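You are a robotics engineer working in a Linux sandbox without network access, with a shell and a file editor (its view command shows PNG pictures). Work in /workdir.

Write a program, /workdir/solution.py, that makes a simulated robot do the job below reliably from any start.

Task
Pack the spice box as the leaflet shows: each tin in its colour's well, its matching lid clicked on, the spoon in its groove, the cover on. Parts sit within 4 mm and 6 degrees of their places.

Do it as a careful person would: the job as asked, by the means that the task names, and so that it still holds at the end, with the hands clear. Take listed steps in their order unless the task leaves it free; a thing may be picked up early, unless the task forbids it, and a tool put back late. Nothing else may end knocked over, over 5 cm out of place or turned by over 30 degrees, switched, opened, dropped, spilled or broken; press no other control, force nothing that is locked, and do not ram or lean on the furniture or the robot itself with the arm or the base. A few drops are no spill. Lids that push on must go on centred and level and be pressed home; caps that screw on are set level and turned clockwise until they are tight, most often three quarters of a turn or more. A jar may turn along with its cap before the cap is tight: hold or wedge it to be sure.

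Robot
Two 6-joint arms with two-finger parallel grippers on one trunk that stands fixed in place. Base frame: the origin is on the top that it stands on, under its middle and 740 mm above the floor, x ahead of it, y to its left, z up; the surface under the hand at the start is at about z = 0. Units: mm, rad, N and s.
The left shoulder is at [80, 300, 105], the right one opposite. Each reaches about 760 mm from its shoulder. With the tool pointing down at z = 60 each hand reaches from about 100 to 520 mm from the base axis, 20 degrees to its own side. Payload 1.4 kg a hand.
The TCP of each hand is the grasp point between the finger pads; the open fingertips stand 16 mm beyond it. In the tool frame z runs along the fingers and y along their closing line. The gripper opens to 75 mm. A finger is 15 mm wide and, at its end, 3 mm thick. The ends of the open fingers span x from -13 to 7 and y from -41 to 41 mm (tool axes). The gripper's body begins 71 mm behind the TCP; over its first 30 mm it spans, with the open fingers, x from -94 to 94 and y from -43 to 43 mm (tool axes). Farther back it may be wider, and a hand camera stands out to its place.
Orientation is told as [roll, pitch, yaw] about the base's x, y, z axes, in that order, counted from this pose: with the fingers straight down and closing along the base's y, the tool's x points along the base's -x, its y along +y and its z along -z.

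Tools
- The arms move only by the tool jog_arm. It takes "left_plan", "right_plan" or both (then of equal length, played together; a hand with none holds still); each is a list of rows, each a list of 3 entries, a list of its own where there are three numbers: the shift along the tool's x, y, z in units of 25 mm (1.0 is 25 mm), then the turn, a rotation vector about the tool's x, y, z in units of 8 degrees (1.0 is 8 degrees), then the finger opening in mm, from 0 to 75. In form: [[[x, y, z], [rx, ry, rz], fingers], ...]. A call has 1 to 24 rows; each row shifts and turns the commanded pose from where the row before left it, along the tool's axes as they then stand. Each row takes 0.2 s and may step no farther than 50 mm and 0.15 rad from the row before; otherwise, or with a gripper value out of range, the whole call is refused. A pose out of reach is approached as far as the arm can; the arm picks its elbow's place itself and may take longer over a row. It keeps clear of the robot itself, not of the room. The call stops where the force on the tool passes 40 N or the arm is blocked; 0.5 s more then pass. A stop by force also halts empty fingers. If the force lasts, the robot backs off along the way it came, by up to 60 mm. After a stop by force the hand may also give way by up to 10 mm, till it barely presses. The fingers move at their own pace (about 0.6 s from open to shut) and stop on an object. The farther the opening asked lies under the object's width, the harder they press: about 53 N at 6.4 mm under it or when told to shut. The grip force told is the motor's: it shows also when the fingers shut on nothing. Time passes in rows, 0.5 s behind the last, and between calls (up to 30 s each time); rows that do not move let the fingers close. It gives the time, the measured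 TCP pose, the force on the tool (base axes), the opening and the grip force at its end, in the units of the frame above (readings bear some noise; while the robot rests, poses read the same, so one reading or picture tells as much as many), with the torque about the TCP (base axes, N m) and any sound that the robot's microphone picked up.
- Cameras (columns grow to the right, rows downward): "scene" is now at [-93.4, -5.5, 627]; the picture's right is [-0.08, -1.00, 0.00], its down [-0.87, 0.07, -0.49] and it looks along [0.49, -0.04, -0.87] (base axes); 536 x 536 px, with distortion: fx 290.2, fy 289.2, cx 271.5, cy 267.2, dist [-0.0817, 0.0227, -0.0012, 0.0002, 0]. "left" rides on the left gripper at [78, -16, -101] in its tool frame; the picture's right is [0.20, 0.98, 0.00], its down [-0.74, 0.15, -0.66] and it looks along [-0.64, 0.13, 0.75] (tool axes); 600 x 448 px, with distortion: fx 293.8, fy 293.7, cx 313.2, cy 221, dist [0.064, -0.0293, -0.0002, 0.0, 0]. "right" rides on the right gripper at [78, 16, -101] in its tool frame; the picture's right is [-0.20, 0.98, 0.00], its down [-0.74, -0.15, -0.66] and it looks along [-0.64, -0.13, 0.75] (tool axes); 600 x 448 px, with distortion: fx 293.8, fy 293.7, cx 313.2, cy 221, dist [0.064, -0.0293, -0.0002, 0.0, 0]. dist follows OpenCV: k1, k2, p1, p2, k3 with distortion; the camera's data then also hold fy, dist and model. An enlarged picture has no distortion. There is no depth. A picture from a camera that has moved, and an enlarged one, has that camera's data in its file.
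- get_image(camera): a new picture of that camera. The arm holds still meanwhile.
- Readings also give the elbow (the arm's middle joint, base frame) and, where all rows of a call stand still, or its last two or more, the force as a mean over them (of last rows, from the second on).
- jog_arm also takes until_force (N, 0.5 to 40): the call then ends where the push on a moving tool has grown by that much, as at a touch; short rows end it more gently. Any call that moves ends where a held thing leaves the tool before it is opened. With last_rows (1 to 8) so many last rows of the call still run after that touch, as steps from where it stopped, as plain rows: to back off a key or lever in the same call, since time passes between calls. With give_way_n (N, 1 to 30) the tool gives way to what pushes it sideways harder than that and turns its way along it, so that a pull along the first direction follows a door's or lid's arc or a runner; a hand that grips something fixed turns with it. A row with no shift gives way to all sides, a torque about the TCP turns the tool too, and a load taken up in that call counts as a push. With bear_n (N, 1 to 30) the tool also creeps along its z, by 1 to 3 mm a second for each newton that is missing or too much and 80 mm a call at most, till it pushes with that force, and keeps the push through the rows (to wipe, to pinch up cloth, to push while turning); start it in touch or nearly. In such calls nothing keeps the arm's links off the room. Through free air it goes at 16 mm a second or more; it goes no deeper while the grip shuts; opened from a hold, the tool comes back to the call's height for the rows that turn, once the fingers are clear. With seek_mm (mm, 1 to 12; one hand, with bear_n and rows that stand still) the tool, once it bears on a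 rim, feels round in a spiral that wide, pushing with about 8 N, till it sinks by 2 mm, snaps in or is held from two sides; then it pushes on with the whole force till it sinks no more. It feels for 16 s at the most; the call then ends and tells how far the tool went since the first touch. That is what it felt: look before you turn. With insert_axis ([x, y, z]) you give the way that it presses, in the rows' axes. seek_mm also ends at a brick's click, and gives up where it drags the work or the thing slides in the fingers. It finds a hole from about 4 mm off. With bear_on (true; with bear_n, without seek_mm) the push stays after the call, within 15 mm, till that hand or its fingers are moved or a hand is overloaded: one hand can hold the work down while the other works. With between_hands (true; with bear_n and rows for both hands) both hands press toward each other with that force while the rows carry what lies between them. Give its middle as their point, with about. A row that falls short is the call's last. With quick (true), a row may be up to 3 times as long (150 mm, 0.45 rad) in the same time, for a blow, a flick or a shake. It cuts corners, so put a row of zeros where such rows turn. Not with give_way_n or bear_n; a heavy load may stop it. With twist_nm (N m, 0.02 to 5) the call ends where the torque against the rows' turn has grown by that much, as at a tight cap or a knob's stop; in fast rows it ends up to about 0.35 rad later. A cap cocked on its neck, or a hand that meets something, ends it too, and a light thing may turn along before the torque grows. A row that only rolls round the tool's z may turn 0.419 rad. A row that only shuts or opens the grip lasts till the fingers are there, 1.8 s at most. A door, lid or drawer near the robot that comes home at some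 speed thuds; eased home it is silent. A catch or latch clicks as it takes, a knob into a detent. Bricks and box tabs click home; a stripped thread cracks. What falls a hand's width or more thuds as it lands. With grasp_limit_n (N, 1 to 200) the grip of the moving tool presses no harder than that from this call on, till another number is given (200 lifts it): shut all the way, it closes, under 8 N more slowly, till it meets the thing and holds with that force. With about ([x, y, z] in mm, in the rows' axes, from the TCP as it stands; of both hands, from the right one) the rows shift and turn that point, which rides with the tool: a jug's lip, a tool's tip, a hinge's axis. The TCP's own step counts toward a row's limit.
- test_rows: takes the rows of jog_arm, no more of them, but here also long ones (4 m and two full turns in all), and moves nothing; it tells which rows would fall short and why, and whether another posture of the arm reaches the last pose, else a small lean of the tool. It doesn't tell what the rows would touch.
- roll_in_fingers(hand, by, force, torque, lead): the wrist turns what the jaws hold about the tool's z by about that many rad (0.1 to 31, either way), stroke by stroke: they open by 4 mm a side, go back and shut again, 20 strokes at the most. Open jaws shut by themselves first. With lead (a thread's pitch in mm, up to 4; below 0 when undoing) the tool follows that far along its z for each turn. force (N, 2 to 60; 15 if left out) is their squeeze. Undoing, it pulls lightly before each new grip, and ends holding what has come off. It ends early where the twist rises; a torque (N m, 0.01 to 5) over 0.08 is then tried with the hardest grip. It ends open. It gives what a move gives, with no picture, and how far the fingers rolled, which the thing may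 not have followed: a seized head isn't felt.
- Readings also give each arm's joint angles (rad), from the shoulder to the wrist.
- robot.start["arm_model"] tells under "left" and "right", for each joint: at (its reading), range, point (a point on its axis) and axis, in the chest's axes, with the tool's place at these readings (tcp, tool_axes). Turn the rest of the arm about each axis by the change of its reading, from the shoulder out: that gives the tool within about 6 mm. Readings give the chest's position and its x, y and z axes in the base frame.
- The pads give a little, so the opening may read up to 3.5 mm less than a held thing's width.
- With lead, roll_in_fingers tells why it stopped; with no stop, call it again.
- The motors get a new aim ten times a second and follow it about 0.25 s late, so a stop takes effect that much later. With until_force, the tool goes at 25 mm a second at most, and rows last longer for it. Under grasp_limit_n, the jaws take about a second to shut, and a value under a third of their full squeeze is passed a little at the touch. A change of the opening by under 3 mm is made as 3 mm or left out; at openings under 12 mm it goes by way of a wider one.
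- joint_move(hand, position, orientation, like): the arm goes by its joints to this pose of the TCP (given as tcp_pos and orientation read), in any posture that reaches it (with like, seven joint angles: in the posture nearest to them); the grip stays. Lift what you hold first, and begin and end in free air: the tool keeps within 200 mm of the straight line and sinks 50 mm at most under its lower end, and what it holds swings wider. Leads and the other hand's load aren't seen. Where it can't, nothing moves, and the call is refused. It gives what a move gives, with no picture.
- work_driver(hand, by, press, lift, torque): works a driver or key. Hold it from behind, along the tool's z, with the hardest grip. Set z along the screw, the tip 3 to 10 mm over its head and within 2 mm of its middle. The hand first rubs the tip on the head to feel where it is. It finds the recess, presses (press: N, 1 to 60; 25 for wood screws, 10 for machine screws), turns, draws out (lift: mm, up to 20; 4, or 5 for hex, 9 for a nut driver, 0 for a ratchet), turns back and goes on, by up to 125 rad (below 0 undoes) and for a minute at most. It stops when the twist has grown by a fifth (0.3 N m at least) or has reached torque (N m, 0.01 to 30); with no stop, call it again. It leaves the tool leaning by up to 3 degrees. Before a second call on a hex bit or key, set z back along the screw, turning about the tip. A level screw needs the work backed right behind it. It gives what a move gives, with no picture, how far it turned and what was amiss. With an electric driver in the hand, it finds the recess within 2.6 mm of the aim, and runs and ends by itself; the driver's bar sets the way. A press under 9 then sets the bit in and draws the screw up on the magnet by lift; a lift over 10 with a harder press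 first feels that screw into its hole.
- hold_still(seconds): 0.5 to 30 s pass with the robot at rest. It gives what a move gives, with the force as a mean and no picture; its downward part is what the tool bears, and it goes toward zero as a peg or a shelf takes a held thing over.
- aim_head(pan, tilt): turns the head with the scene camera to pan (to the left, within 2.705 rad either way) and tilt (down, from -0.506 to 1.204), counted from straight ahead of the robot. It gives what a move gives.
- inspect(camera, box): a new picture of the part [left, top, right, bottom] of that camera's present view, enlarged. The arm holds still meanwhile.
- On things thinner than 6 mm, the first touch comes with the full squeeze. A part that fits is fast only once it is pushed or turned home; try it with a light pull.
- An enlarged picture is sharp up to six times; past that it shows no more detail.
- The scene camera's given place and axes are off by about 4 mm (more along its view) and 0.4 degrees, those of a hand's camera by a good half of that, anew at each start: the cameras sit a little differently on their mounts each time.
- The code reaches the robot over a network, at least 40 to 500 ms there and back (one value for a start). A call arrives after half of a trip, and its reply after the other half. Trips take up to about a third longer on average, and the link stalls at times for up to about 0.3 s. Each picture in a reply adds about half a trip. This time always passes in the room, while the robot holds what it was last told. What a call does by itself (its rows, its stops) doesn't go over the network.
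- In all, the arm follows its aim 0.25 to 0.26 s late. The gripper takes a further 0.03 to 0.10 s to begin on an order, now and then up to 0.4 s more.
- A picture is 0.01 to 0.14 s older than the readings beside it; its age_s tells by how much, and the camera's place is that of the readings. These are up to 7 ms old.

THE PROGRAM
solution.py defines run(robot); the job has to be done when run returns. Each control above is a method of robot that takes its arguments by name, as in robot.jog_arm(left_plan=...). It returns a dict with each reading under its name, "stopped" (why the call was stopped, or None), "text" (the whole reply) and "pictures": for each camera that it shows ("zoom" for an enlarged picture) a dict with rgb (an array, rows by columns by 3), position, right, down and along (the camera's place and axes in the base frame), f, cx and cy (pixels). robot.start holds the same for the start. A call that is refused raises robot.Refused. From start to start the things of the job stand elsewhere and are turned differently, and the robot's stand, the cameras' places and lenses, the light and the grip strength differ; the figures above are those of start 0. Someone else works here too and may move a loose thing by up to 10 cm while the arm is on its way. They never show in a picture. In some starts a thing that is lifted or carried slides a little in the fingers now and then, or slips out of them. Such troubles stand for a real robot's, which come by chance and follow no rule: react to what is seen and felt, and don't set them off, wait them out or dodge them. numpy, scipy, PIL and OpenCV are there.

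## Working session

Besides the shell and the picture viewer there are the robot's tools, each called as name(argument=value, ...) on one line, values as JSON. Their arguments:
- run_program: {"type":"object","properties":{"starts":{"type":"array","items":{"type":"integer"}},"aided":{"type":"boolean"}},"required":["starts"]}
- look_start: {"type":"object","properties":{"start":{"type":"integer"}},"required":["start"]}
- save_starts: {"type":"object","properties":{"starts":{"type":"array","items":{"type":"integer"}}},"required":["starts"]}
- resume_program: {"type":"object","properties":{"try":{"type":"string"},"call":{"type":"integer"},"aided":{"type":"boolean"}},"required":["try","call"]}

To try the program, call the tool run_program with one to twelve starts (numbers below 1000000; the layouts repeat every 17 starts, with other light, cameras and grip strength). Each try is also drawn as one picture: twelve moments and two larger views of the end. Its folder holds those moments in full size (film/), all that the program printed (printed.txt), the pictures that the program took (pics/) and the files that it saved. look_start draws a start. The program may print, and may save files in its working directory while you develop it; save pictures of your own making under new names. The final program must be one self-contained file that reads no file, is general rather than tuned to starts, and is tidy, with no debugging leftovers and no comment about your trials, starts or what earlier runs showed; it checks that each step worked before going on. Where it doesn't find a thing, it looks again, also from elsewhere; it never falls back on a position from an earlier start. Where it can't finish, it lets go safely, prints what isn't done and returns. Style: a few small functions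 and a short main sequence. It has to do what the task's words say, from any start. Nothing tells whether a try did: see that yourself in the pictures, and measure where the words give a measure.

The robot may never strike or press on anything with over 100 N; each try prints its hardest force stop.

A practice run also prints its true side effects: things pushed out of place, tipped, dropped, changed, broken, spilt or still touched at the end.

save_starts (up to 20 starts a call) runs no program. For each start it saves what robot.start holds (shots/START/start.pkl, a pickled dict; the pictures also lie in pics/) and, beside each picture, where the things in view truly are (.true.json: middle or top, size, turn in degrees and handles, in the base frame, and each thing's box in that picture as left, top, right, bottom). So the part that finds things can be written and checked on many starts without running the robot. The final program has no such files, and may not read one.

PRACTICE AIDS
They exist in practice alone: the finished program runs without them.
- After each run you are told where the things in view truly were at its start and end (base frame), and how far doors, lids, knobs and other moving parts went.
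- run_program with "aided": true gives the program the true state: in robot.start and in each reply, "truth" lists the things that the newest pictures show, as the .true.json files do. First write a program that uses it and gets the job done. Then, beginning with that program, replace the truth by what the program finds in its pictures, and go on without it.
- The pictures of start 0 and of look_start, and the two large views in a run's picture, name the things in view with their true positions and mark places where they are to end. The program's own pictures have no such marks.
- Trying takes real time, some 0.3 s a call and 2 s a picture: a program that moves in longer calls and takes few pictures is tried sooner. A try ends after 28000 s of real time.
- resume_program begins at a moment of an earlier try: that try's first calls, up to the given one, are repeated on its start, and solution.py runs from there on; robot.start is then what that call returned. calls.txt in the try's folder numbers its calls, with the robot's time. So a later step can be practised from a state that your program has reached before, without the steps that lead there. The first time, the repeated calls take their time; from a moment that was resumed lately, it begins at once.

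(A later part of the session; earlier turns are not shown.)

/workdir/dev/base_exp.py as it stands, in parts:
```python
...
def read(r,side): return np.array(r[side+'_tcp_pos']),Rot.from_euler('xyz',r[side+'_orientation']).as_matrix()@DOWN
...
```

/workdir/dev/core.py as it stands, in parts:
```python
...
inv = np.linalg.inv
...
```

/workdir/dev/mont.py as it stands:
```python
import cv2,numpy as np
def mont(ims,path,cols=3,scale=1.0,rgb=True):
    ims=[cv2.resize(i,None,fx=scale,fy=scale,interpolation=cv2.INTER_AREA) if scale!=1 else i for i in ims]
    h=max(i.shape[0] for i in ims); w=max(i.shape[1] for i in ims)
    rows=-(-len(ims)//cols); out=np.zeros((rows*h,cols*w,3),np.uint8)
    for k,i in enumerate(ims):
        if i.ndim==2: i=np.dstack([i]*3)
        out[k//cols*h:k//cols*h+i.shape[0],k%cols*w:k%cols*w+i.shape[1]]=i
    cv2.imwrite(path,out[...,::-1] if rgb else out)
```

View /workdir/tmp/a.png

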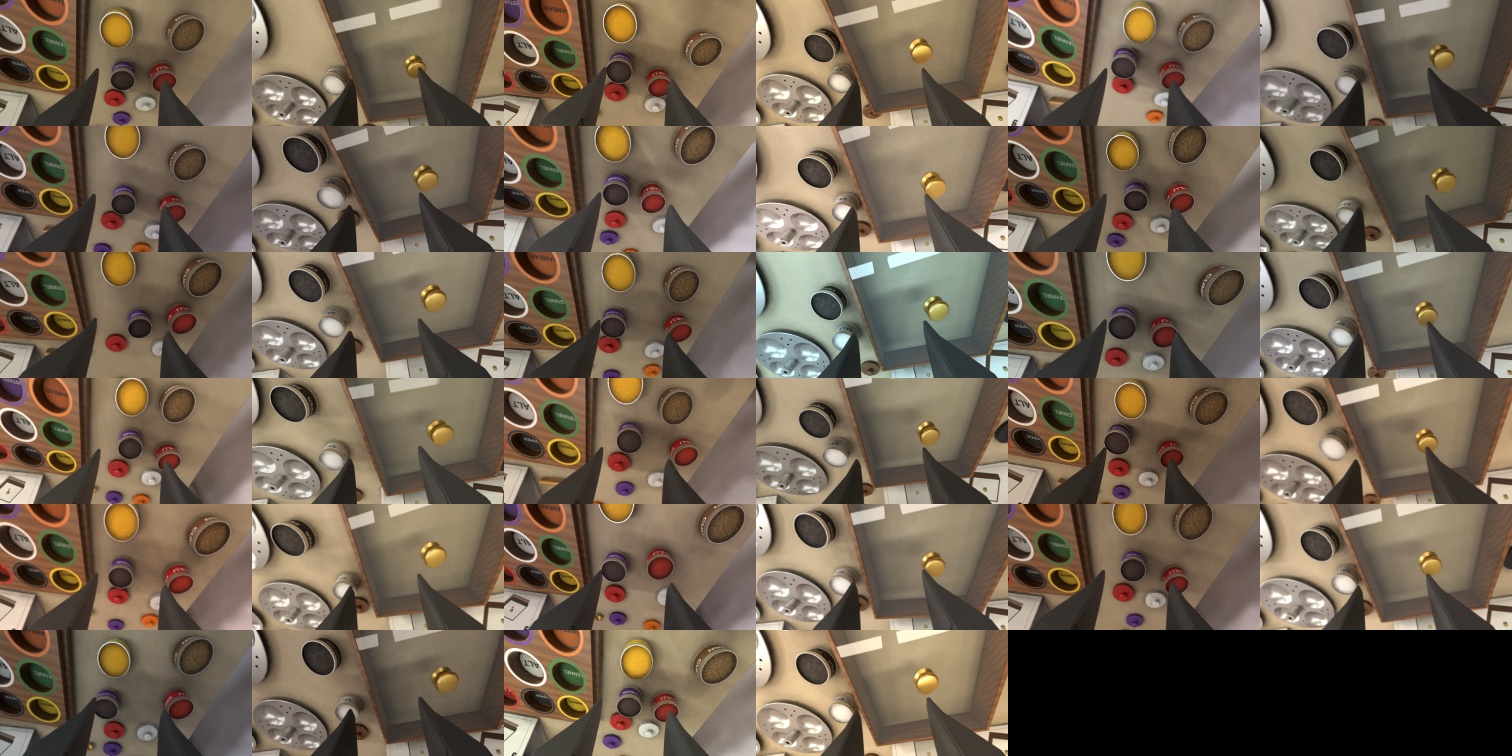

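```bash
mkdir -p /workdir/src && cd /workdir && cat > src/p1_base.py <<'E'
"""Pack the spice box: tins, lids, spoon and cover, in the leaflet's order.

Lengths are in mm and poses are 4 x 4 matrices in the base frame. The hand cameras find each
thing by fitting a model of it, and the box itself serves to calibrate both arms.
"""
from collections import namedtuple

import cv2
import numpy as np
from numpy.linalg import inv, norm
from scipy.optimize import least_squares
from scipy.spatial.transform import Rotation

UP = np.array([0.0, 0.0, 1.0])


class Trouble(Exception):
    """A step did not work."""


# ---------------------------------------------------------------- geometry

def turn(vector):
    return cv2.Rodrigues(np.asarray(vector, float))[0]


def frame(position=(0, 0, 0), rotation=np.eye(3)):
    pose = np.eye(4)
    pose[:3, :3], pose[:3, 3] = rotation, position
    return pose


def upright(position, yaw=0.0):
    return frame(position, turn(UP * yaw))


def carry(pose, points):
    return np.asarray(points, float) @ pose[:3, :3].T + pose[:3, 3]


def gap(a, b):
    """The shift and the rotation vector that lead from pose a to pose b."""
    return np.r_[b[:3, 3] - a[:3, 3], Rotation.from_matrix(b[:3, :3] @ a[:3, :3].T).as_rotvec()]


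def nudge(pose, step):
    return frame(pose[:3, 3] + step[:3], turn(step[3:]) @ pose[:3, :3])


def raised(pose, height):
    return frame(UP * height) @ pose


def heading(vector):
    return np.arctan2(vector[1], vector[0])


def unit(vectors):
    return vectors / (norm(vectors, axis=-1, keepdims=True) + 1e-9)


def arc(radius, z, count, start=0, end=360, centre=(0, 0)):
    """Rows of point and tangent along a level circle, counterclockwise."""
    angle = np.radians(start + (end - start) * (np.arange(count) + 0.5) / count)
    c, s = np.cos(angle), np.sin(angle)
    return np.c_[centre[0] + radius * c, centre[1] + radius * s, z + 0 * c, -s, c, 0 * c]


def line(a, b, count):
    """Rows of point and tangent along a straight line."""
    span = np.subtract(b, a)
    return np.c_[a + np.outer((np.arange(count) + 0.5) / count, span), np.tile(unit(span), (count, 1))]


def hand_pose(position, yaw, lean, roll=0):
    """A tool pose with the fingers leaning toward yaw; angles in degrees."""
    rotation = Rotation.from_euler("xyz", [roll, -lean, yaw], degrees=True).as_matrix()
    return frame(position, rotation @ np.diag([-1.0, 1.0, -1.0]))

E
cat > dev/replay.py <<'E'
import sys,pickle,glob,numpy as np,cv2,time,importlib.util,os
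sys.path.insert(0,'/workdir/dev')
from mont import mont
np.set_printoptions(suppress=True,linewidth=200,precision=2)
def source(): return '\n'.join(open(f).read() for f in sorted(glob.glob('/workdir/src/p*.py')))
def load():
    open('/workdir/tmp/sol.py','w').write(source())
    sp=importlib.util.spec_from_file_location('sol','/workdir/tmp/sol.py'); m=importlib.util.module_from_spec(sp); sys.modules['sol']=m; sp.loader.exec_module(m); return m
class Fake:
    class Refused(Exception): pass
    def __init__(s,start): s.start=start; s.pic=None
    def inspect(s,**k): return dict(s.r,pictures=dict(zoom=s.pic))
SURV=sorted(glob.glob('/workdir/runs/00[78]_start*/log.pkl'))
E
python - <<'E'
import pickle
d=pickle.load(open('/workdir/runs/008_start3/log.pkl','rb'))
print(d['log'][0]['r'])
print({k:v for k,v in d['start']['pictures']['left'].items() if k!='rgb'})
import numpy as np
from scipy.spatial.transform import Rotation as Rot
for l in d['log'][::2]:
    r=l['r'];s=l['side'];p=l['pic']
    R=Rot.from_euler('xyz',r[s+'_orientation']).as_matrix()@np.diag([-1,1,-1])
    print(s,np.round(R.T@(p['position']-r[s+'_tcp_pos']),2),np.round(R.T@p['along'],4),np.round(R.T@p['right'],4),p['f'],p['cx'],p['cy'],p['rgb'].shape)
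E
```

```text
{'stopped': None, 'text': "t: 1.5\nleft_tcp_pos: [331.8, 200.5, 169.3]\nleft_orientation: [-0.009, -0.168, -0.339]\nleft_wrist_force: [0.5, -0.4, 0.0]\nleft_moment: [-0.03, 0.04, -0.02]\nleft_grip_width: 75.0\nleft_grasp_force: 0.0\nleft_joint angles: [0.346, 0.093, 0.0, 1.536, 1.346, 1.564, 0.007]\nleft_elbow: [102.0, 285.0, 368.0]\nright_tcp_pos: [396.4, -294.8, 124.1]\nright_orientation: [0.009, 0.019, 0.002]\nright_wrist_force: [0.7, -0.6, 0.5]\nright_moment: [0.0, -0.01, 0.01]\nright_grip_width: 75.0\nright_grasp_force: 0.0\nright_joint angles: [0.01, 0.443, 0.0, 1.286, 1.429, 1.562, 0.009]\nright_elbow: [193.1, -298.9, 343.2]\nleft joints allow a turn about the tool's z of: [2.094, -2.094]\nchest position: [-0.1, -0.2, 104.8]\nchest axes: [[1.0, 0.0, 0.0], [0.0, 1.0, 0.0], [0.0, 0.0, 1.0]]", 't': 1.5, 'left_tcp_pos': [331.8, 200.5, 169.3], 'left_orientation': [-0.009, -0.168, -0.339], 'left_wrist_force': [0.5, -0.4, 0.0], 'left_moment': [-0.03, 0.04, -0.02], 'left_grip_width': 75.0, 'left_grasp_force': 0.0, 'left_joint angles': [0.346, 0.093, 0.0, 1.536, 1.346, 1.564, 0.007], 'left_elbow': [102.0, 285.0, 368.0], 'right_tcp_pos': [396.4, -294.8, 124.1], 'right_orientation': [0.009, 0.019, 0.002], 'right_wrist_force': [0.7, -0.6, 0.5], 'right_moment': [0.0, -0.01, 0.01], 'right_grip_width': 75.0, 'right_grasp_force': 0.0, 'right_joint angles': [0.01, 0.443, 0.0, 1.286, 1.429, 1.562, 0.009], 'right_elbow': [193.1, -298.9, 343.2], "left joints allow a turn about the tool's z of": [2.094, -2.094], 'chest position': [-0.1, -0.2, 104.8], 'chest axes': [[1.0, 0.0, 0.0], [0.0, 1.0, 0.0], [0.0, 0.0, 1.0]]}
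{'position': array([320. , 279.3, 223.8]), 'right': array([-0.2041,  0.9789, -0.0032]), 'down': array([0.7427, 0.157 , 0.651 ]), 'along': array([ 0.6377,  0.1304, -0.7592]), 'f': 293.8, 'cx': 313.2, 'cy': 221.0, 'fy': 293.7, 'dist': array([ 0.064 , -0.0293, -0.0002,  0.    ,  0.    ]), 'model': 'radial', 'age_s': 0.054}
left [  77.89  -16.66 -100.9 ] [-0.642   0.1344  0.7549] [ 0.203   0.9792 -0.0018] 300.5 313.4 220.2 (447, 600, 3)
left [  78.01  -15.52 -100.3 ] [-0.6443  0.131   0.7535] [0.2024 0.9794 0.0028] 300.5 313.4 220.2 (447, 600, 3)
left [  77.99  -16.61 -100.71] [-0.6418  0.1359  0.7548] [ 0.2045  0.9789 -0.0022] 300.5 313.4 220.2 (447, 600, 3)
left [  78.18  -16.71 -100.34] [-0.6432  0.1347  0.7538] [ 0.2028  0.9792 -0.002 ] 300.5 313.4 220.2 (447, 600, 3)
right [ 77.92  16.06 -99.54] [-0.6429 -0.1309  0.7547] [-0.2012  0.9796 -0.0015] 300.5 313.4 220.2 (447, 600, 3)
right [ 77.92  16.46 -99.56] [-0.6431 -0.1319  0.7544] [-0.2023  0.9793 -0.0012] 300.5 313.4 220.2 (447, 600, 3)
right [ 77.96  15.77 -99.78] [-0.6435 -0.13    0.7544] [-1.983e-01  9.801e-01 -3.000e-04] 300.5 313.4 220.2 (447, 600, 3)
```

```bash
cd /workdir && cat > tmp/m.py <<'E'
import sys; sys.path.insert(0,'dev')
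from replay import *
from scipy.spatial.transform import Rotation as Rot
ims=[]
for f in SURV[2:4]:
  d=pickle.load(open(f,'rb'))
  for side in('left','right'):
    L=[l for l in d['log'] if l['side']==side]
    im=np.percentile([l['pic']['rgb'] for l in L],80,axis=0).astype(np.uint8)
    l=L[0]; r=l['r'];p=l['pic']
    R=Rot.from_euler('xyz',r[side+'_orientation']).as_matrix()@np.diag([-1,1,-1])
    C=np.array([p['right'],p['down'],p['along']]).T
    im=cv2.resize((255*(im/255)**.6).astype(np.uint8),None,fx=2,fy=2,interpolation=cv2.INTER_CUBIC)
    def pr(X):
        Y=(np.array(X)@R.T+r[side+'_tcp_pos']-p['position'])@C; return ((Y[:,:2]/Y[:,2:]*p['f']+[p['cx'],p['cy']])*2+.5).round().astype(np.int32)
    for s in(-1,1):
        cv2.polylines(im,[pr([(7,s*37.5,-55),(7,s*37.5,16),(-8,s*37.5,16),(-94,s*37.5,-60)])],False,(255,0,0),1)
        cv2.polylines(im,[pr([(7,s*59.5,-49),(7,s*44.5,-9),(7,s*40.5,16),(-8,s*40.5,16)])],False,(0,255,0),1)
    ims.append(im[260:])
mont(ims,'tmp/a.png',2,0.8)
E
python tmp/m.py
```

```text
(no output)
```

View /workdir/tmp/a.png

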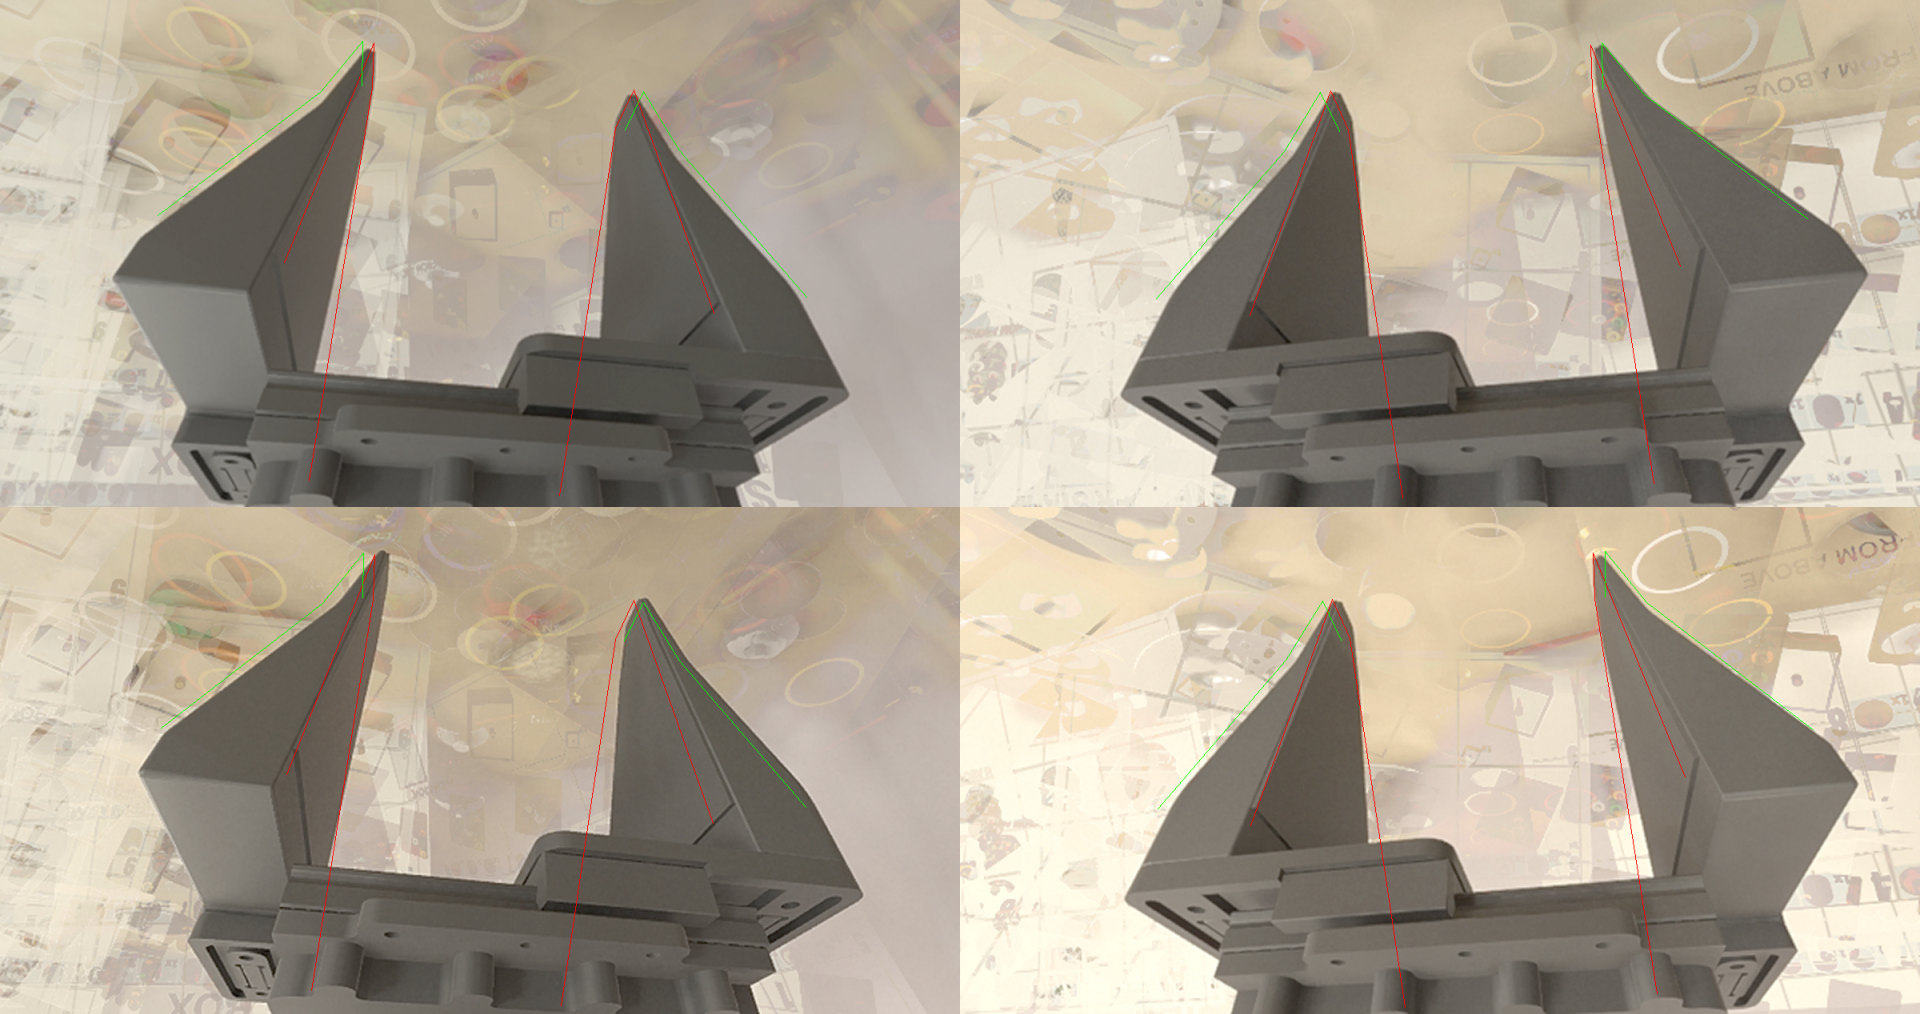

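```bash
cd /workdir && cat > tmp/m.py <<'E'
import sys; sys.path.insert(0,'dev')
from replay import *
d=pickle.load(open('runs/004_start2/log.pkl','rb'))
L=[l for l in (d['log'] if isinstance(d,dict) else d) if 'pic' in l]
print(len(L),[l['pic']['f'] for l in L])
ims=[l['pic']['rgb'] for l in L]
ims=[cv2.resize(i,(400,300)) for i in ims]
mont(ims[:16],'tmp/a.png',4,1)
E
python tmp/m.py
```

```text
28 [2419.3, 4939.8, 2419.3, 4939.8, 4939.8, 293.8, 293.8, 604.1, 293.8, 604.1, 293.8, 596.1, 293.8, 596.1, 293.8, 596.1, 293.8, 596.1, 293.8, 596.1, 293.8, 596.1, 293.8, 596.1, 293.8, 596.1, 293.8, 596.1]
```

View /workdir/tmp/a.png

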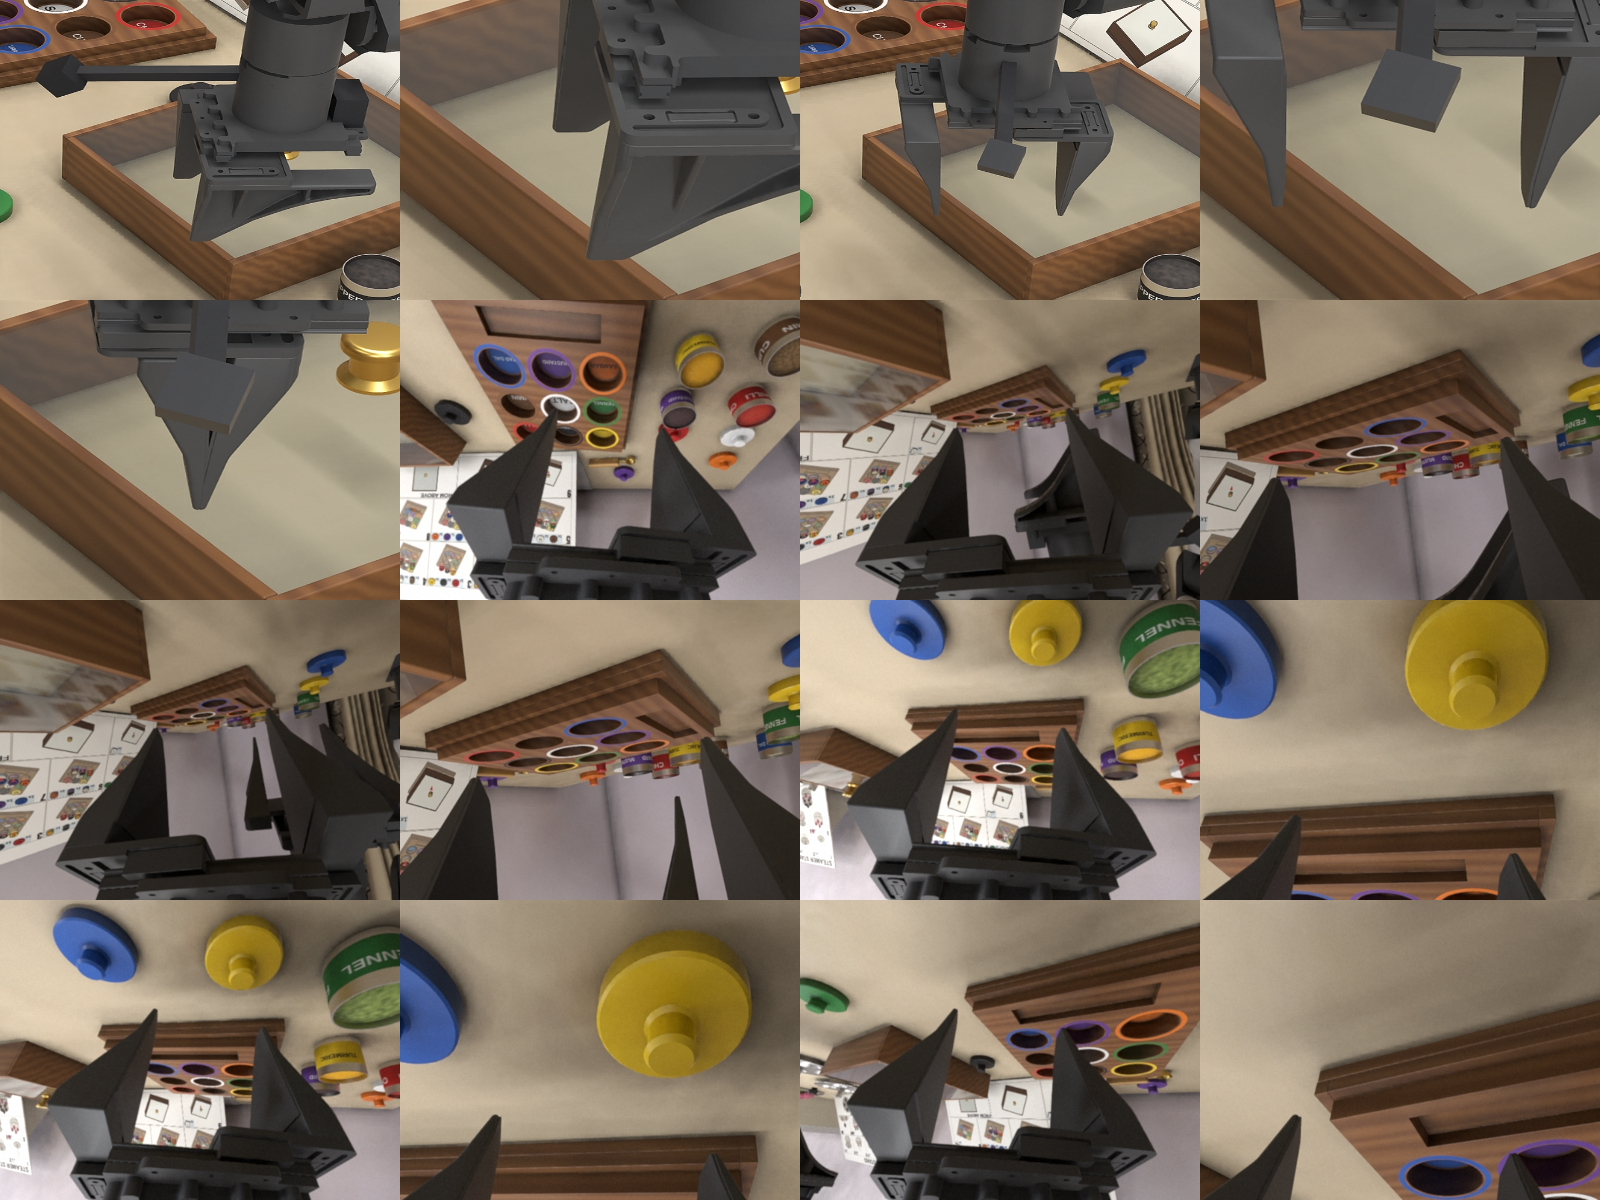

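```bash
cd /workdir && sed -i 's/ims=\[cv2.resize(i,(400,300)) for i in ims\]/ims=[cv2.resize(i,(533,400)) for i in ims]/; s/mont(ims\[:16\].*/mont(ims[17::2],"tmp\/a.png",3,1)/' tmp/m.py && python tmp/m.py >/dev/null
```

```text
(no output)
```

View /workdir/tmp/a.png

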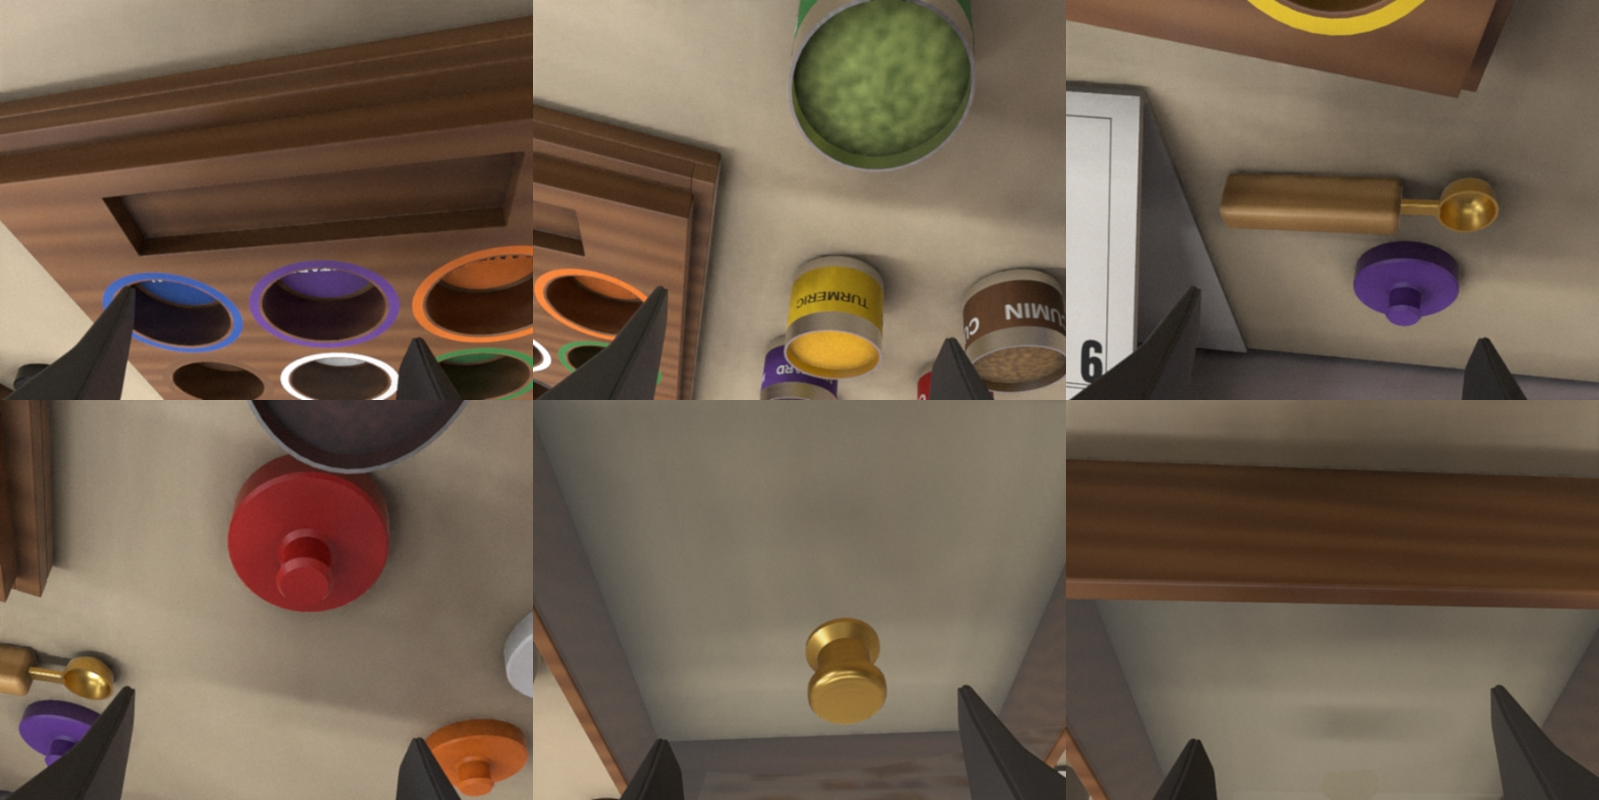

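```bash
cd /workdir && cat > src/p2_models.py <<'E'
# ---------------------------------------------------------------- what the things look like

# Colours as multiples of the table's colour.
PAINT = {
    "table": (1, 1, 1), "wood": (0.69, 0.5, 0.41), "finger": (0.2, 0.22, 0.26),
    "yellow": (1.18, 1.07, 0.34), "black": (0.32, 0.34, 0.43), "red": (1.0, 0.34, 0.39),
    "green": (0.36, 0.72, 0.48), "white": (1.25, 1.34, 1.56), "brown": (0.69, 0.5, 0.41),
    "orange": (1.18, 0.67, 0.34), "purple": (0.59, 0.45, 1.0), "blue": (0.38, 0.58, 1.19),
}
ROWS = (("red", "black", "yellow"), ("brown", "white", "green"), ("blue", "purple", "orange"))
WELLS = {colour: (77 - 60 * i, 60 * j - 60) for i, row in enumerate(ROWS) for j, colour in enumerate(row)}
BOX_TOP = 28

# A model maps each paint to edges that have this paint on their left.
BOX = {colour: arc(27.8, BOX_TOP, 36, centre=well) for colour, well in WELLS.items() if colour != "brown"}


def finger_solids(opening):
    """Corner points of convex pieces that cover the fingers and the gripper's body."""
    levels = ((16, -8, 3), (-9, -22, 7), (-50, -50, 23), (-75, -94, 25))
    solids = [[(x, y, z) for x in (-94, 12) for y in (-65, 65) for z in (-62, -85)]]
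    for side in (-1, 1):
        rings = [[(x, side * (opening / 2 + y), z) for x in (7, back) for y in (0, thick)] for z, back, thick in levels]
        solids += [a + b for a, b in zip(rings, rings[1:])]
    return solids

E
cat > src/p3_vision.py <<'E'
# ---------------------------------------------------------------- seeing

def sample(image, uv):
    flat = np.float32(uv).reshape(-1, 2)
    values = cv2.remap(image, np.resize(flat, (len(flat) // 500 + 1, 500, 2)), None, cv2.INTER_LINEAR)
    return values.ravel()[:len(flat)].reshape(uv.shape[:-1])


def exposure(colour):
    """The brightness of the table, judged from all pixels with its hue or that of the wood."""
    levels = []
    for paint in (PAINT["table"], PAINT["wood"]):
        ratio = colour[::4, ::4].reshape(-1, 3) / paint
        levels += list(ratio.mean(1)[ratio.std(1) < 0.05 * ratio.mean(1)])
    return np.median(levels) if levels else 1.0


class View:
    """A picture with its camera's pose; clear tells which pixels nothing is known to hide."""

    def __init__(self, picture, pose, balance):
        self.pose, self.focal, self.centre = pose, picture["f"], np.array([picture["cx"], picture["cy"]])
        colour = cv2.GaussianBlur(np.float32(picture["rgb"] / balance), (0, 0), 0.7)
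        self.colour = colour / np.float32(exposure(colour[:len(colour) // 2]))
        self.clear = np.ones(colour.shape[:2], np.float32)
        self.maps = {}

    def project(self, points):
        local = (points - self.pose[:3, 3]) @ self.pose[:3, :3]
        return local[..., :2] / np.maximum(local[..., 2:], 5) * self.focal + self.centre

    def hide(self, solids, margin=3):
        for points in solids:
            hull = cv2.convexHull(np.int32(self.project(points)))
            cv2.fillConvexPoly(self.clear, hull, 0)
            cv2.polylines(self.clear, [hull], True, 0, 2 * margin)

    def unlikeness(self, name):
        """How far each pixel is from a paint in any likely shade; 1 is barely alike."""
        if name not in self.maps:
            paint = np.float32(PAINT[name])
            shade = np.clip(self.colour @ paint / (paint @ paint), 0.5, 1.3)
            self.maps[name] = norm(self.colour - shade[..., None] * paint, axis=2) / (0.06 + 0.06 * norm(paint))
        return self.maps[name]

    def likeness(self, name, uv):
        return np.exp(-sample(self.unlikeness(name), uv) ** 2)

    def outline(self, edges, poses):
        """The edges' pixels at these poses, and the unit steps from there into their paint."""
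        rotations, origins = np.swapaxes(poses[..., :3, :3], -1, -2), poses[..., None, :3, 3]
        points = edges[:, :3] @ rotations + origins
        uv = self.project(points)
        along = unit(self.project(points + edges[:, 3:] @ rotations) - uv)
        return uv, along[..., ::-1] * [1, -1]


def contrast(view, model, poses, width):
    """For each pose, how well the paints show inside the model's edges and not outside."""
    total, count = 0, 0
    for paint, edges in model.items():
        uv, inward = view.outline(edges, poses)
        step = inward * (width * view.focal / norm(poses[:, :3, 3] - view.pose[:3, 3], axis=1))[:, None, None]
        seen = sample(view.clear, uv + step) * sample(view.clear, uv - step)
        total += ((view.likeness(paint, uv + step) - view.likeness(paint, uv - step)) * seen).sum(1)
        count += seen.sum(1) + 0.2 * len(edges)
    return total / count


def trace(view, paint, edges, pose, reach):
    """Rows of model point, inward step, pixel where the paint really ends, and whether it was found."""
    uv, inward = view.outline(edges, pose)
    steps = np.arange(-reach - 2, reach + 2.1, 0.5)
    probes = uv[:, None] + steps[:, None] * inward[:, None]
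    profile = sample(view.unlikeness(paint), probes)
    slope = profile[:, 2:-4] - profile[:, 4:-2], profile[:, 3:-3] - profile[:, 5:-1], profile[:, 4:-4]
    before, here, after = (profile[:, k:k - 9] - profile[:, k + 2:k - 7] for k in (2, 3, 4))
    inside, outside = profile[:, 8:-1], profile[:, :-9]
    merit = (here >= before) * (here >= after) * np.minimum(here, 1) * np.exp(-(inside / 1.5) ** 2) * (outside > inside + 0.5)
    rows, best = np.arange(len(uv)), (merit * np.exp(-(steps[4:-5] / reach) ** 2)).argmax(1)
    a, b, c = before[rows, best], here[rows, best], after[rows, best]
    offset = steps[best + 4] + 0.25 * (a - c) / np.minimum(a - 2 * b + c, -1e-6)
    seen = sample(view.clear, probes[:, 2:-2]).min(1) > 0.99
    return np.c_[edges[:, :3], inward, uv + offset[:, None] * inward, merit[rows, best] > 0.05][seen]


Fit = namedtuple("Fit", "pose share count")


def fit(view, model, pose, spread, reach=6):
    """Move a model onto its edges. spread holds the likely errors of pose, in mm and degrees about
    its own axes. Tells the share of the unhidden edge points that agree, and their count."""
    scale, state = np.r_[spread[:3], np.radians(spread[3:])], np.zeros(6)

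    def placed(state):
        return pose @ frame(state[:3] * scale[:3], turn(state[3:] * scale[3:]))

    def misses(state):
        return ((view.project(carry(placed(state), found[:, :3])) - found[:, 5:7]) * found[:, 3:5]).sum(1)

    for reach in np.geomspace(reach, 2, 4).round():
        traced = np.vstack([trace(view, paint, edges, placed(state), reach) for paint, edges in model.items()])
        found = traced[traced[:, 7] > 0]
        for _ in range(4):
            miss = misses(state)
            slopes = np.transpose([misses(state + 0.01 * axis) - miss for axis in np.eye(6)]) / 0.01
            weighted = slopes.T / (1 + (miss / (0.3 * reach)) ** 2) ** 2
            state = state - np.linalg.solve(weighted @ slopes + np.eye(6), weighted @ miss + state)
    count = int((abs(misses(state)) < 1).sum())
    return Fit(placed(state), count / max(len(traced), 1), count)


def find_box(view, guess, spread=(50, 50, 12, 3, 3, 12)):
    """Search at random round the guess, narrow the search on the best poses, then fit."""
    random = np.random.default_rng(0)
    scale, steps = np.r_[spread[:3], np.radians(spread[3:])], np.zeros((1, 6))
    model = {paint: edges[::4] for paint, edges in BOX.items()}
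    for width, count in ((0, 4000), (1, 1500), (2, 800), (3, 800)):
        steps = steps[random.integers(len(steps), size=count)] + random.normal(size=(count, 6)) * scale
        poses = np.tile(np.eye(4), (count, 1, 1))
        poses[:, :3, :3], poses[:, :3, 3] = Rotation.from_rotvec(steps[:, 3:]).as_matrix(), steps[:, :3]
        poses = guess @ poses
        order = np.argsort(-contrast(view, model, poses, 2))
        steps, scale = steps[order[:10]], np.minimum(scale * 0.6, [5, 5, 5, 0.03, 0.03, 0.05])
    return fit(view, BOX, poses[order[0]], spread, 8)

E
cat > src/p4_arm.py <<'E'
# ---------------------------------------------------------------- the arms

JOINTS = [0, 1, 3, 4, 5, 6]
FRICTION = np.array([4.5, 12, 12, 9, 7, 9]) / 1000  # how far each joint trails its command, rad


def camera_pose(picture):
    axes = np.transpose([picture["right"], picture["down"], picture["along"]])
    return frame(picture["position"], Rotation.from_matrix(axes).as_matrix())


class Arm:
    """One arm. Its readings are off by a fixed angle in each joint; its methods work in true poses."""

    def __init__(self, robot, side):
        self.robot, self.side = robot, side
        model, chest = robot.start["arm_model"][side], np.array(robot.start["chest position"])
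        self.rest, self.limits = np.array(model["at"])[JOINTS], np.array(model["range"])[JOINTS]
        self.points, self.axes = np.array(model["point"])[JOINTS] + chest, unit(np.array(model["axis"])[JOINTS])
        self.tool = frame(model["tcp"] + chest, Rotation.from_matrix(np.transpose(model["tool_axes"])).as_matrix())
        self.offsets, self.balance, self.grip = np.zeros(6), None, 75
        self.command = self.rest
        self.note(robot.start)
        self.told_mount = self.mount = inv(self.forward(self.joints)[0]) @ camera_pose(robot.start["pictures"][side])

    def forward(self, joints):
        """The tool's pose at these joint angles, and its Jacobian."""
        pose, points, axes = np.eye(4), [], []
        for point, axis, angle in zip(self.points, self.axes, joints - self.rest):
            points.append(carry(pose, point))
            axes.append(pose[:3, :3] @ axis)
            rotation = turn(axis * angle)
            pose = pose @ frame(point - rotation @ point, rotation)
        pose = pose @ self.tool
        return pose, np.c_[np.cross(axes, pose[:3, 3] - points), axes].T

    def solve(self, pose, joints):
        """The joint angles for a pose, starting from joints, and whether they reach it."""
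        weight = np.array([1, 1, 1, 200, 200, 200])
        for _ in range(30):
            now, jacobian = self.forward(joints)
            miss, jacobian = gap(now, pose) * weight, jacobian * weight[:, None]
            if abs(miss).max() < 0.02:
                break
            step = np.linalg.solve(jacobian.T @ jacobian + 25 * np.eye(6), jacobian.T @ miss)
            joints = np.clip(joints + step * min(1, 0.4 / abs(step).max()), *self.limits.T)
        return joints, abs(miss).max() < 0.5

    def note(self, reply):
        self.reply, self.width = reply, reply[self.side + "_grip_width"]
        roll, pitch, yaw = np.degrees(reply[self.side + "_orientation"])
        told = hand_pose(reply[self.side + "_tcp_pos"], yaw, -pitch, roll)
        self.joints = self.solve(told, np.array(reply[self.side + "_joint angles"])[JOINTS])[0]

    @property
    def pose(self):
        return self.forward(self.joints + self.offsets)[0]

    def look(self, box=(0, 0, 600, 448)):
        picture = self.robot.inspect(camera=self.side, box=list(box))["pictures"]["zoom"]
        self.joints = self.solve(camera_pose(picture) @ inv(self.told_mount), self.joints)[0]
        if self.balance is None:
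            self.balance = np.median(picture["rgb"][:150].reshape(-1, 3), axis=0)
        view = View(picture, self.pose @ self.mount, self.balance)
        view.hide([carry(self.pose, solid) for solid in finger_solids(self.width)])
        return view

E
cat > tmp/t1.py <<'E'
import sys; sys.path.insert(0,'dev')
from replay import *
S=load()
def draw(view,model,pose,im=None,col=(0,255,0)):
    if im is None:
        im=np.clip(view.colour*[170,150,122],0,255).astype(np.uint8); im[view.clear<.5]//=2
    for p,e in model.items():
        uv,n=view.outline(e,pose)
        for u in uv: cv2.circle(im,tuple(np.clip(u,-999,999).round().astype(int)),1,col,-1)
    return im
if __name__=='__main__':
  ims=[];out={}
  for f in SURV:
    d=pickle.load(open(f,'rb')); R=Fake(d['start'])
    for side,near,ks in(('left',-1,(0,1,2)),('right',-4,(0,1))):
        A=S.Arm(R,side); L=[l for l in d['log'] if l['side']==side]
        def look(l): R.r=l['r'];R.pic=l['pic'];A.note(l['r']); return A.look()
        look(L[near])
        for k in ks:
            v=look(L[k]); t=time.time(); F=S.find_box(v,S.upright((400,110,0)))
            print(f[-18:-8],side[0],k,f'{F.share:.2f}',F.count,F.pose[:3,3],f'{time.time()-t:.2f}',end=' | ')
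            if F.share<.6 or len(ims)<3: ims.append(draw(v,S.BOX,F.pose))
            out[f,side,k]=(F.pose,F.share)
        print(A.balance)
  pickle.dump(out,open('tmp/boxfits.pkl','wb'))
  mont(ims[:9],'tmp/a.png',3,.8)
E
python tmp/t1.py
```

```text
07_start13 l 0 0.42 105 [418.02 106.15  -7.18] 0.15 | 07_start13 l 1 0.62 168 [414.29 104.91   0.92] 0.15 | 07_start13 l 2 0.81 216 [410.88 105.97  -2.31] 0.15 | [144. 122.  99.]
07_start13 r 0 0.75 180 [403.32 109.42   5.95] 0.15 | 07_start13 r 1 0.76 214 [402.   109.67   3.29] 0.14 | [138. 118.  94.]
007_start7 l 0 0.19 45 [407.4   90.25 -23.66] 0.14 | 007_start7 l 1 0.72 199 [403.11  93.77   2.43] 0.15 | 007_start7 l 2 0.81 213 [404.65  98.01   5.85] 0.15 | [120. 105.  83.]
007_start7 r 0 0.78 177 [408.99 125.74  11.83] 0.14 | 007_start7 r 1 0.66 175 [409.87 127.75  12.38] 0.14 | [156. 170. 151.]
008_start0 l 0 0.58 142 [394.51 105.82   0.19] 0.14 | 008_start0 l 1 0.73 198 [395.12 106.34  -1.41] 0.15 | 008_start0 l 2 0.81 198 [397.03 105.78  -0.33] 0.15 | [158. 140. 107.]
008_start0 r 0 0.71 161 [399.27 138.55  12.84] 0.15 | 008_start0 r 1 0.69 182 [396.35 142.96  11.94] 0.15 | [169. 148. 113.]
008_start1 l 0 0.62 152 [420.38 107.53   3.98] 0.15 | 008_start1 l 1 0.73 196 [415.79 101.58   2.58] 0.15 | 008_start1 l 2 0.81 216 [418.29 102.6    1.99] 0.15 | [161. 138. 100.]
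008_start1 r 0 0.71 166 [410.14 123.54   4.14] 0.15 | 008_start1 r 1 0.74 200 [408.64 127.5    4.36] 0.15 | [186. 161. 119.]
08_start11 l 0 0.43 103 [399.46  98.43  -3.03] 0.14 | 08_start11 l 1 0.73 202 [401.03  98.35   0.1 ] 0.15 | 08_start11 l 2 0.81 215 [398.14  96.25  -1.  ] 0.15 | [152. 129.  97.]
08_start11 r 0 0.69 170 [390.16 111.     8.3 ] 0.15 | 08_start11 r 1 0.69 190 [390.62 113.41   8.13] 0.14 | [167. 142. 109.]
08_start12 l 0 0.74 193 [396.58 123.61  -5.76] 0.14 | 08_start12 l 1 0.75 208 [399.25 126.83  -3.37] 0.14 | 08_start12 l 2 0.83 185 [397.33 121.89  -2.82] 0.15 | [191. 159. 122.]
08_start12 r 0 0.68 166 [395.93 130.85   5.41] 0.14 | 08_start12 r 1 0.69 183 [398.21 135.8    7.15] 0.15 | [195. 169. 132.]
08_start15 l 0 0.21 50 [403.37  88.07 -14.54] 0.14 | 08_start15 l 1 0.71 184 [400.38  75.81   5.62] 0.14 | 08_start15 l 2 0.80 215 [398.13  81.43   4.96] 0.15 | [119. 112.  94.]
08_start15 r 0 0.75 185 [391.73 105.24   7.24] 0.14 | 08_start15 r 1 0.74 206 [388.75 107.49   6.39] 0.15 | [144. 126. 101.]
008_start3 l 0 0.20 49 [397.98 108.66 -16.33] 0.14 | 008_start3 l 1 0.72 199 [400.31  98.57   6.82] 0.14 | 008_start3 l 2 0.81 205 [399.32 104.2    4.91] 0.15 | [149. 133. 111.]
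008_start3 r 0 0.72 180 [393.5  108.82  -0.13] 0.15 | 008_start3 r 1 0.74 206 [396.12 110.32   2.49] 0.15 | [142. 127. 107.]
008_start4 l 0 0.70 164 [397.78  97.1   -2.45] 0.15 | 008_start4 l 1 0.74 208 [399.03 101.37  -6.25] 0.14 | 008_start4 l 2 0.82 213 [404.64 103.13  -1.74] 0.15 | [169. 153. 129.]
008_start4 r 0 0.75 177 [407.13  94.46   0.21] 0.14 | 008_start4 r 1 0.74 212 [409.71  94.04   3.1 ] 0.15 | [198. 172. 140.]
008_start5 l 0 0.43 109 [408.86 103.71  -4.12] 0.15 | 008_start5 l 1 0.71 195 [400.16 105.47   3.87] 0.16 | 008_start5 l 2 0.82 208 [402.03 108.07   3.15] 0.15 | [160. 143. 112.]
008_start5 r 0 0.72 186 [397.66 115.62  -1.9 ] 0.15 | 008_start5 r 1 0.72 197 [401.75 120.22   1.06] 0.15 | [150. 136. 108.]
008_start8 l 0 0.17 40 [389.02  91.84   6.41] 0.15 | 008_start8 l 1 0.74 200 [399.33  84.82  11.91] 0.16 | 008_start8 l 2 0.81 215 [405.26  94.27  12.07] 0.16 | [148. 140. 116.]
008_start8 r 0 0.71 170 [397.14 123.63  14.97] 0.16 | 008_start8 r 1 0.74 197 [394.79 126.97  14.9 ] 0.15 | [152. 140. 118.]
008_start9 l 0 0.70 173 [412.43 111.88   0.9 ] 0.15 | 008_start9 l 1 0.73 197 [409.23 111.17   0.5 ] 0.15 | 008_start9 l 2 0.82 216 [406.04 105.02   1.04] 0.15 | [172. 149. 117.]
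008_start9 r 0 0.78 179 [413.45 118.77  11.5 ] 0.15 | 008_start9 r 1 0.75 210 [404.75 121.16   9.74] 0.15 | [164. 145. 115.]
```

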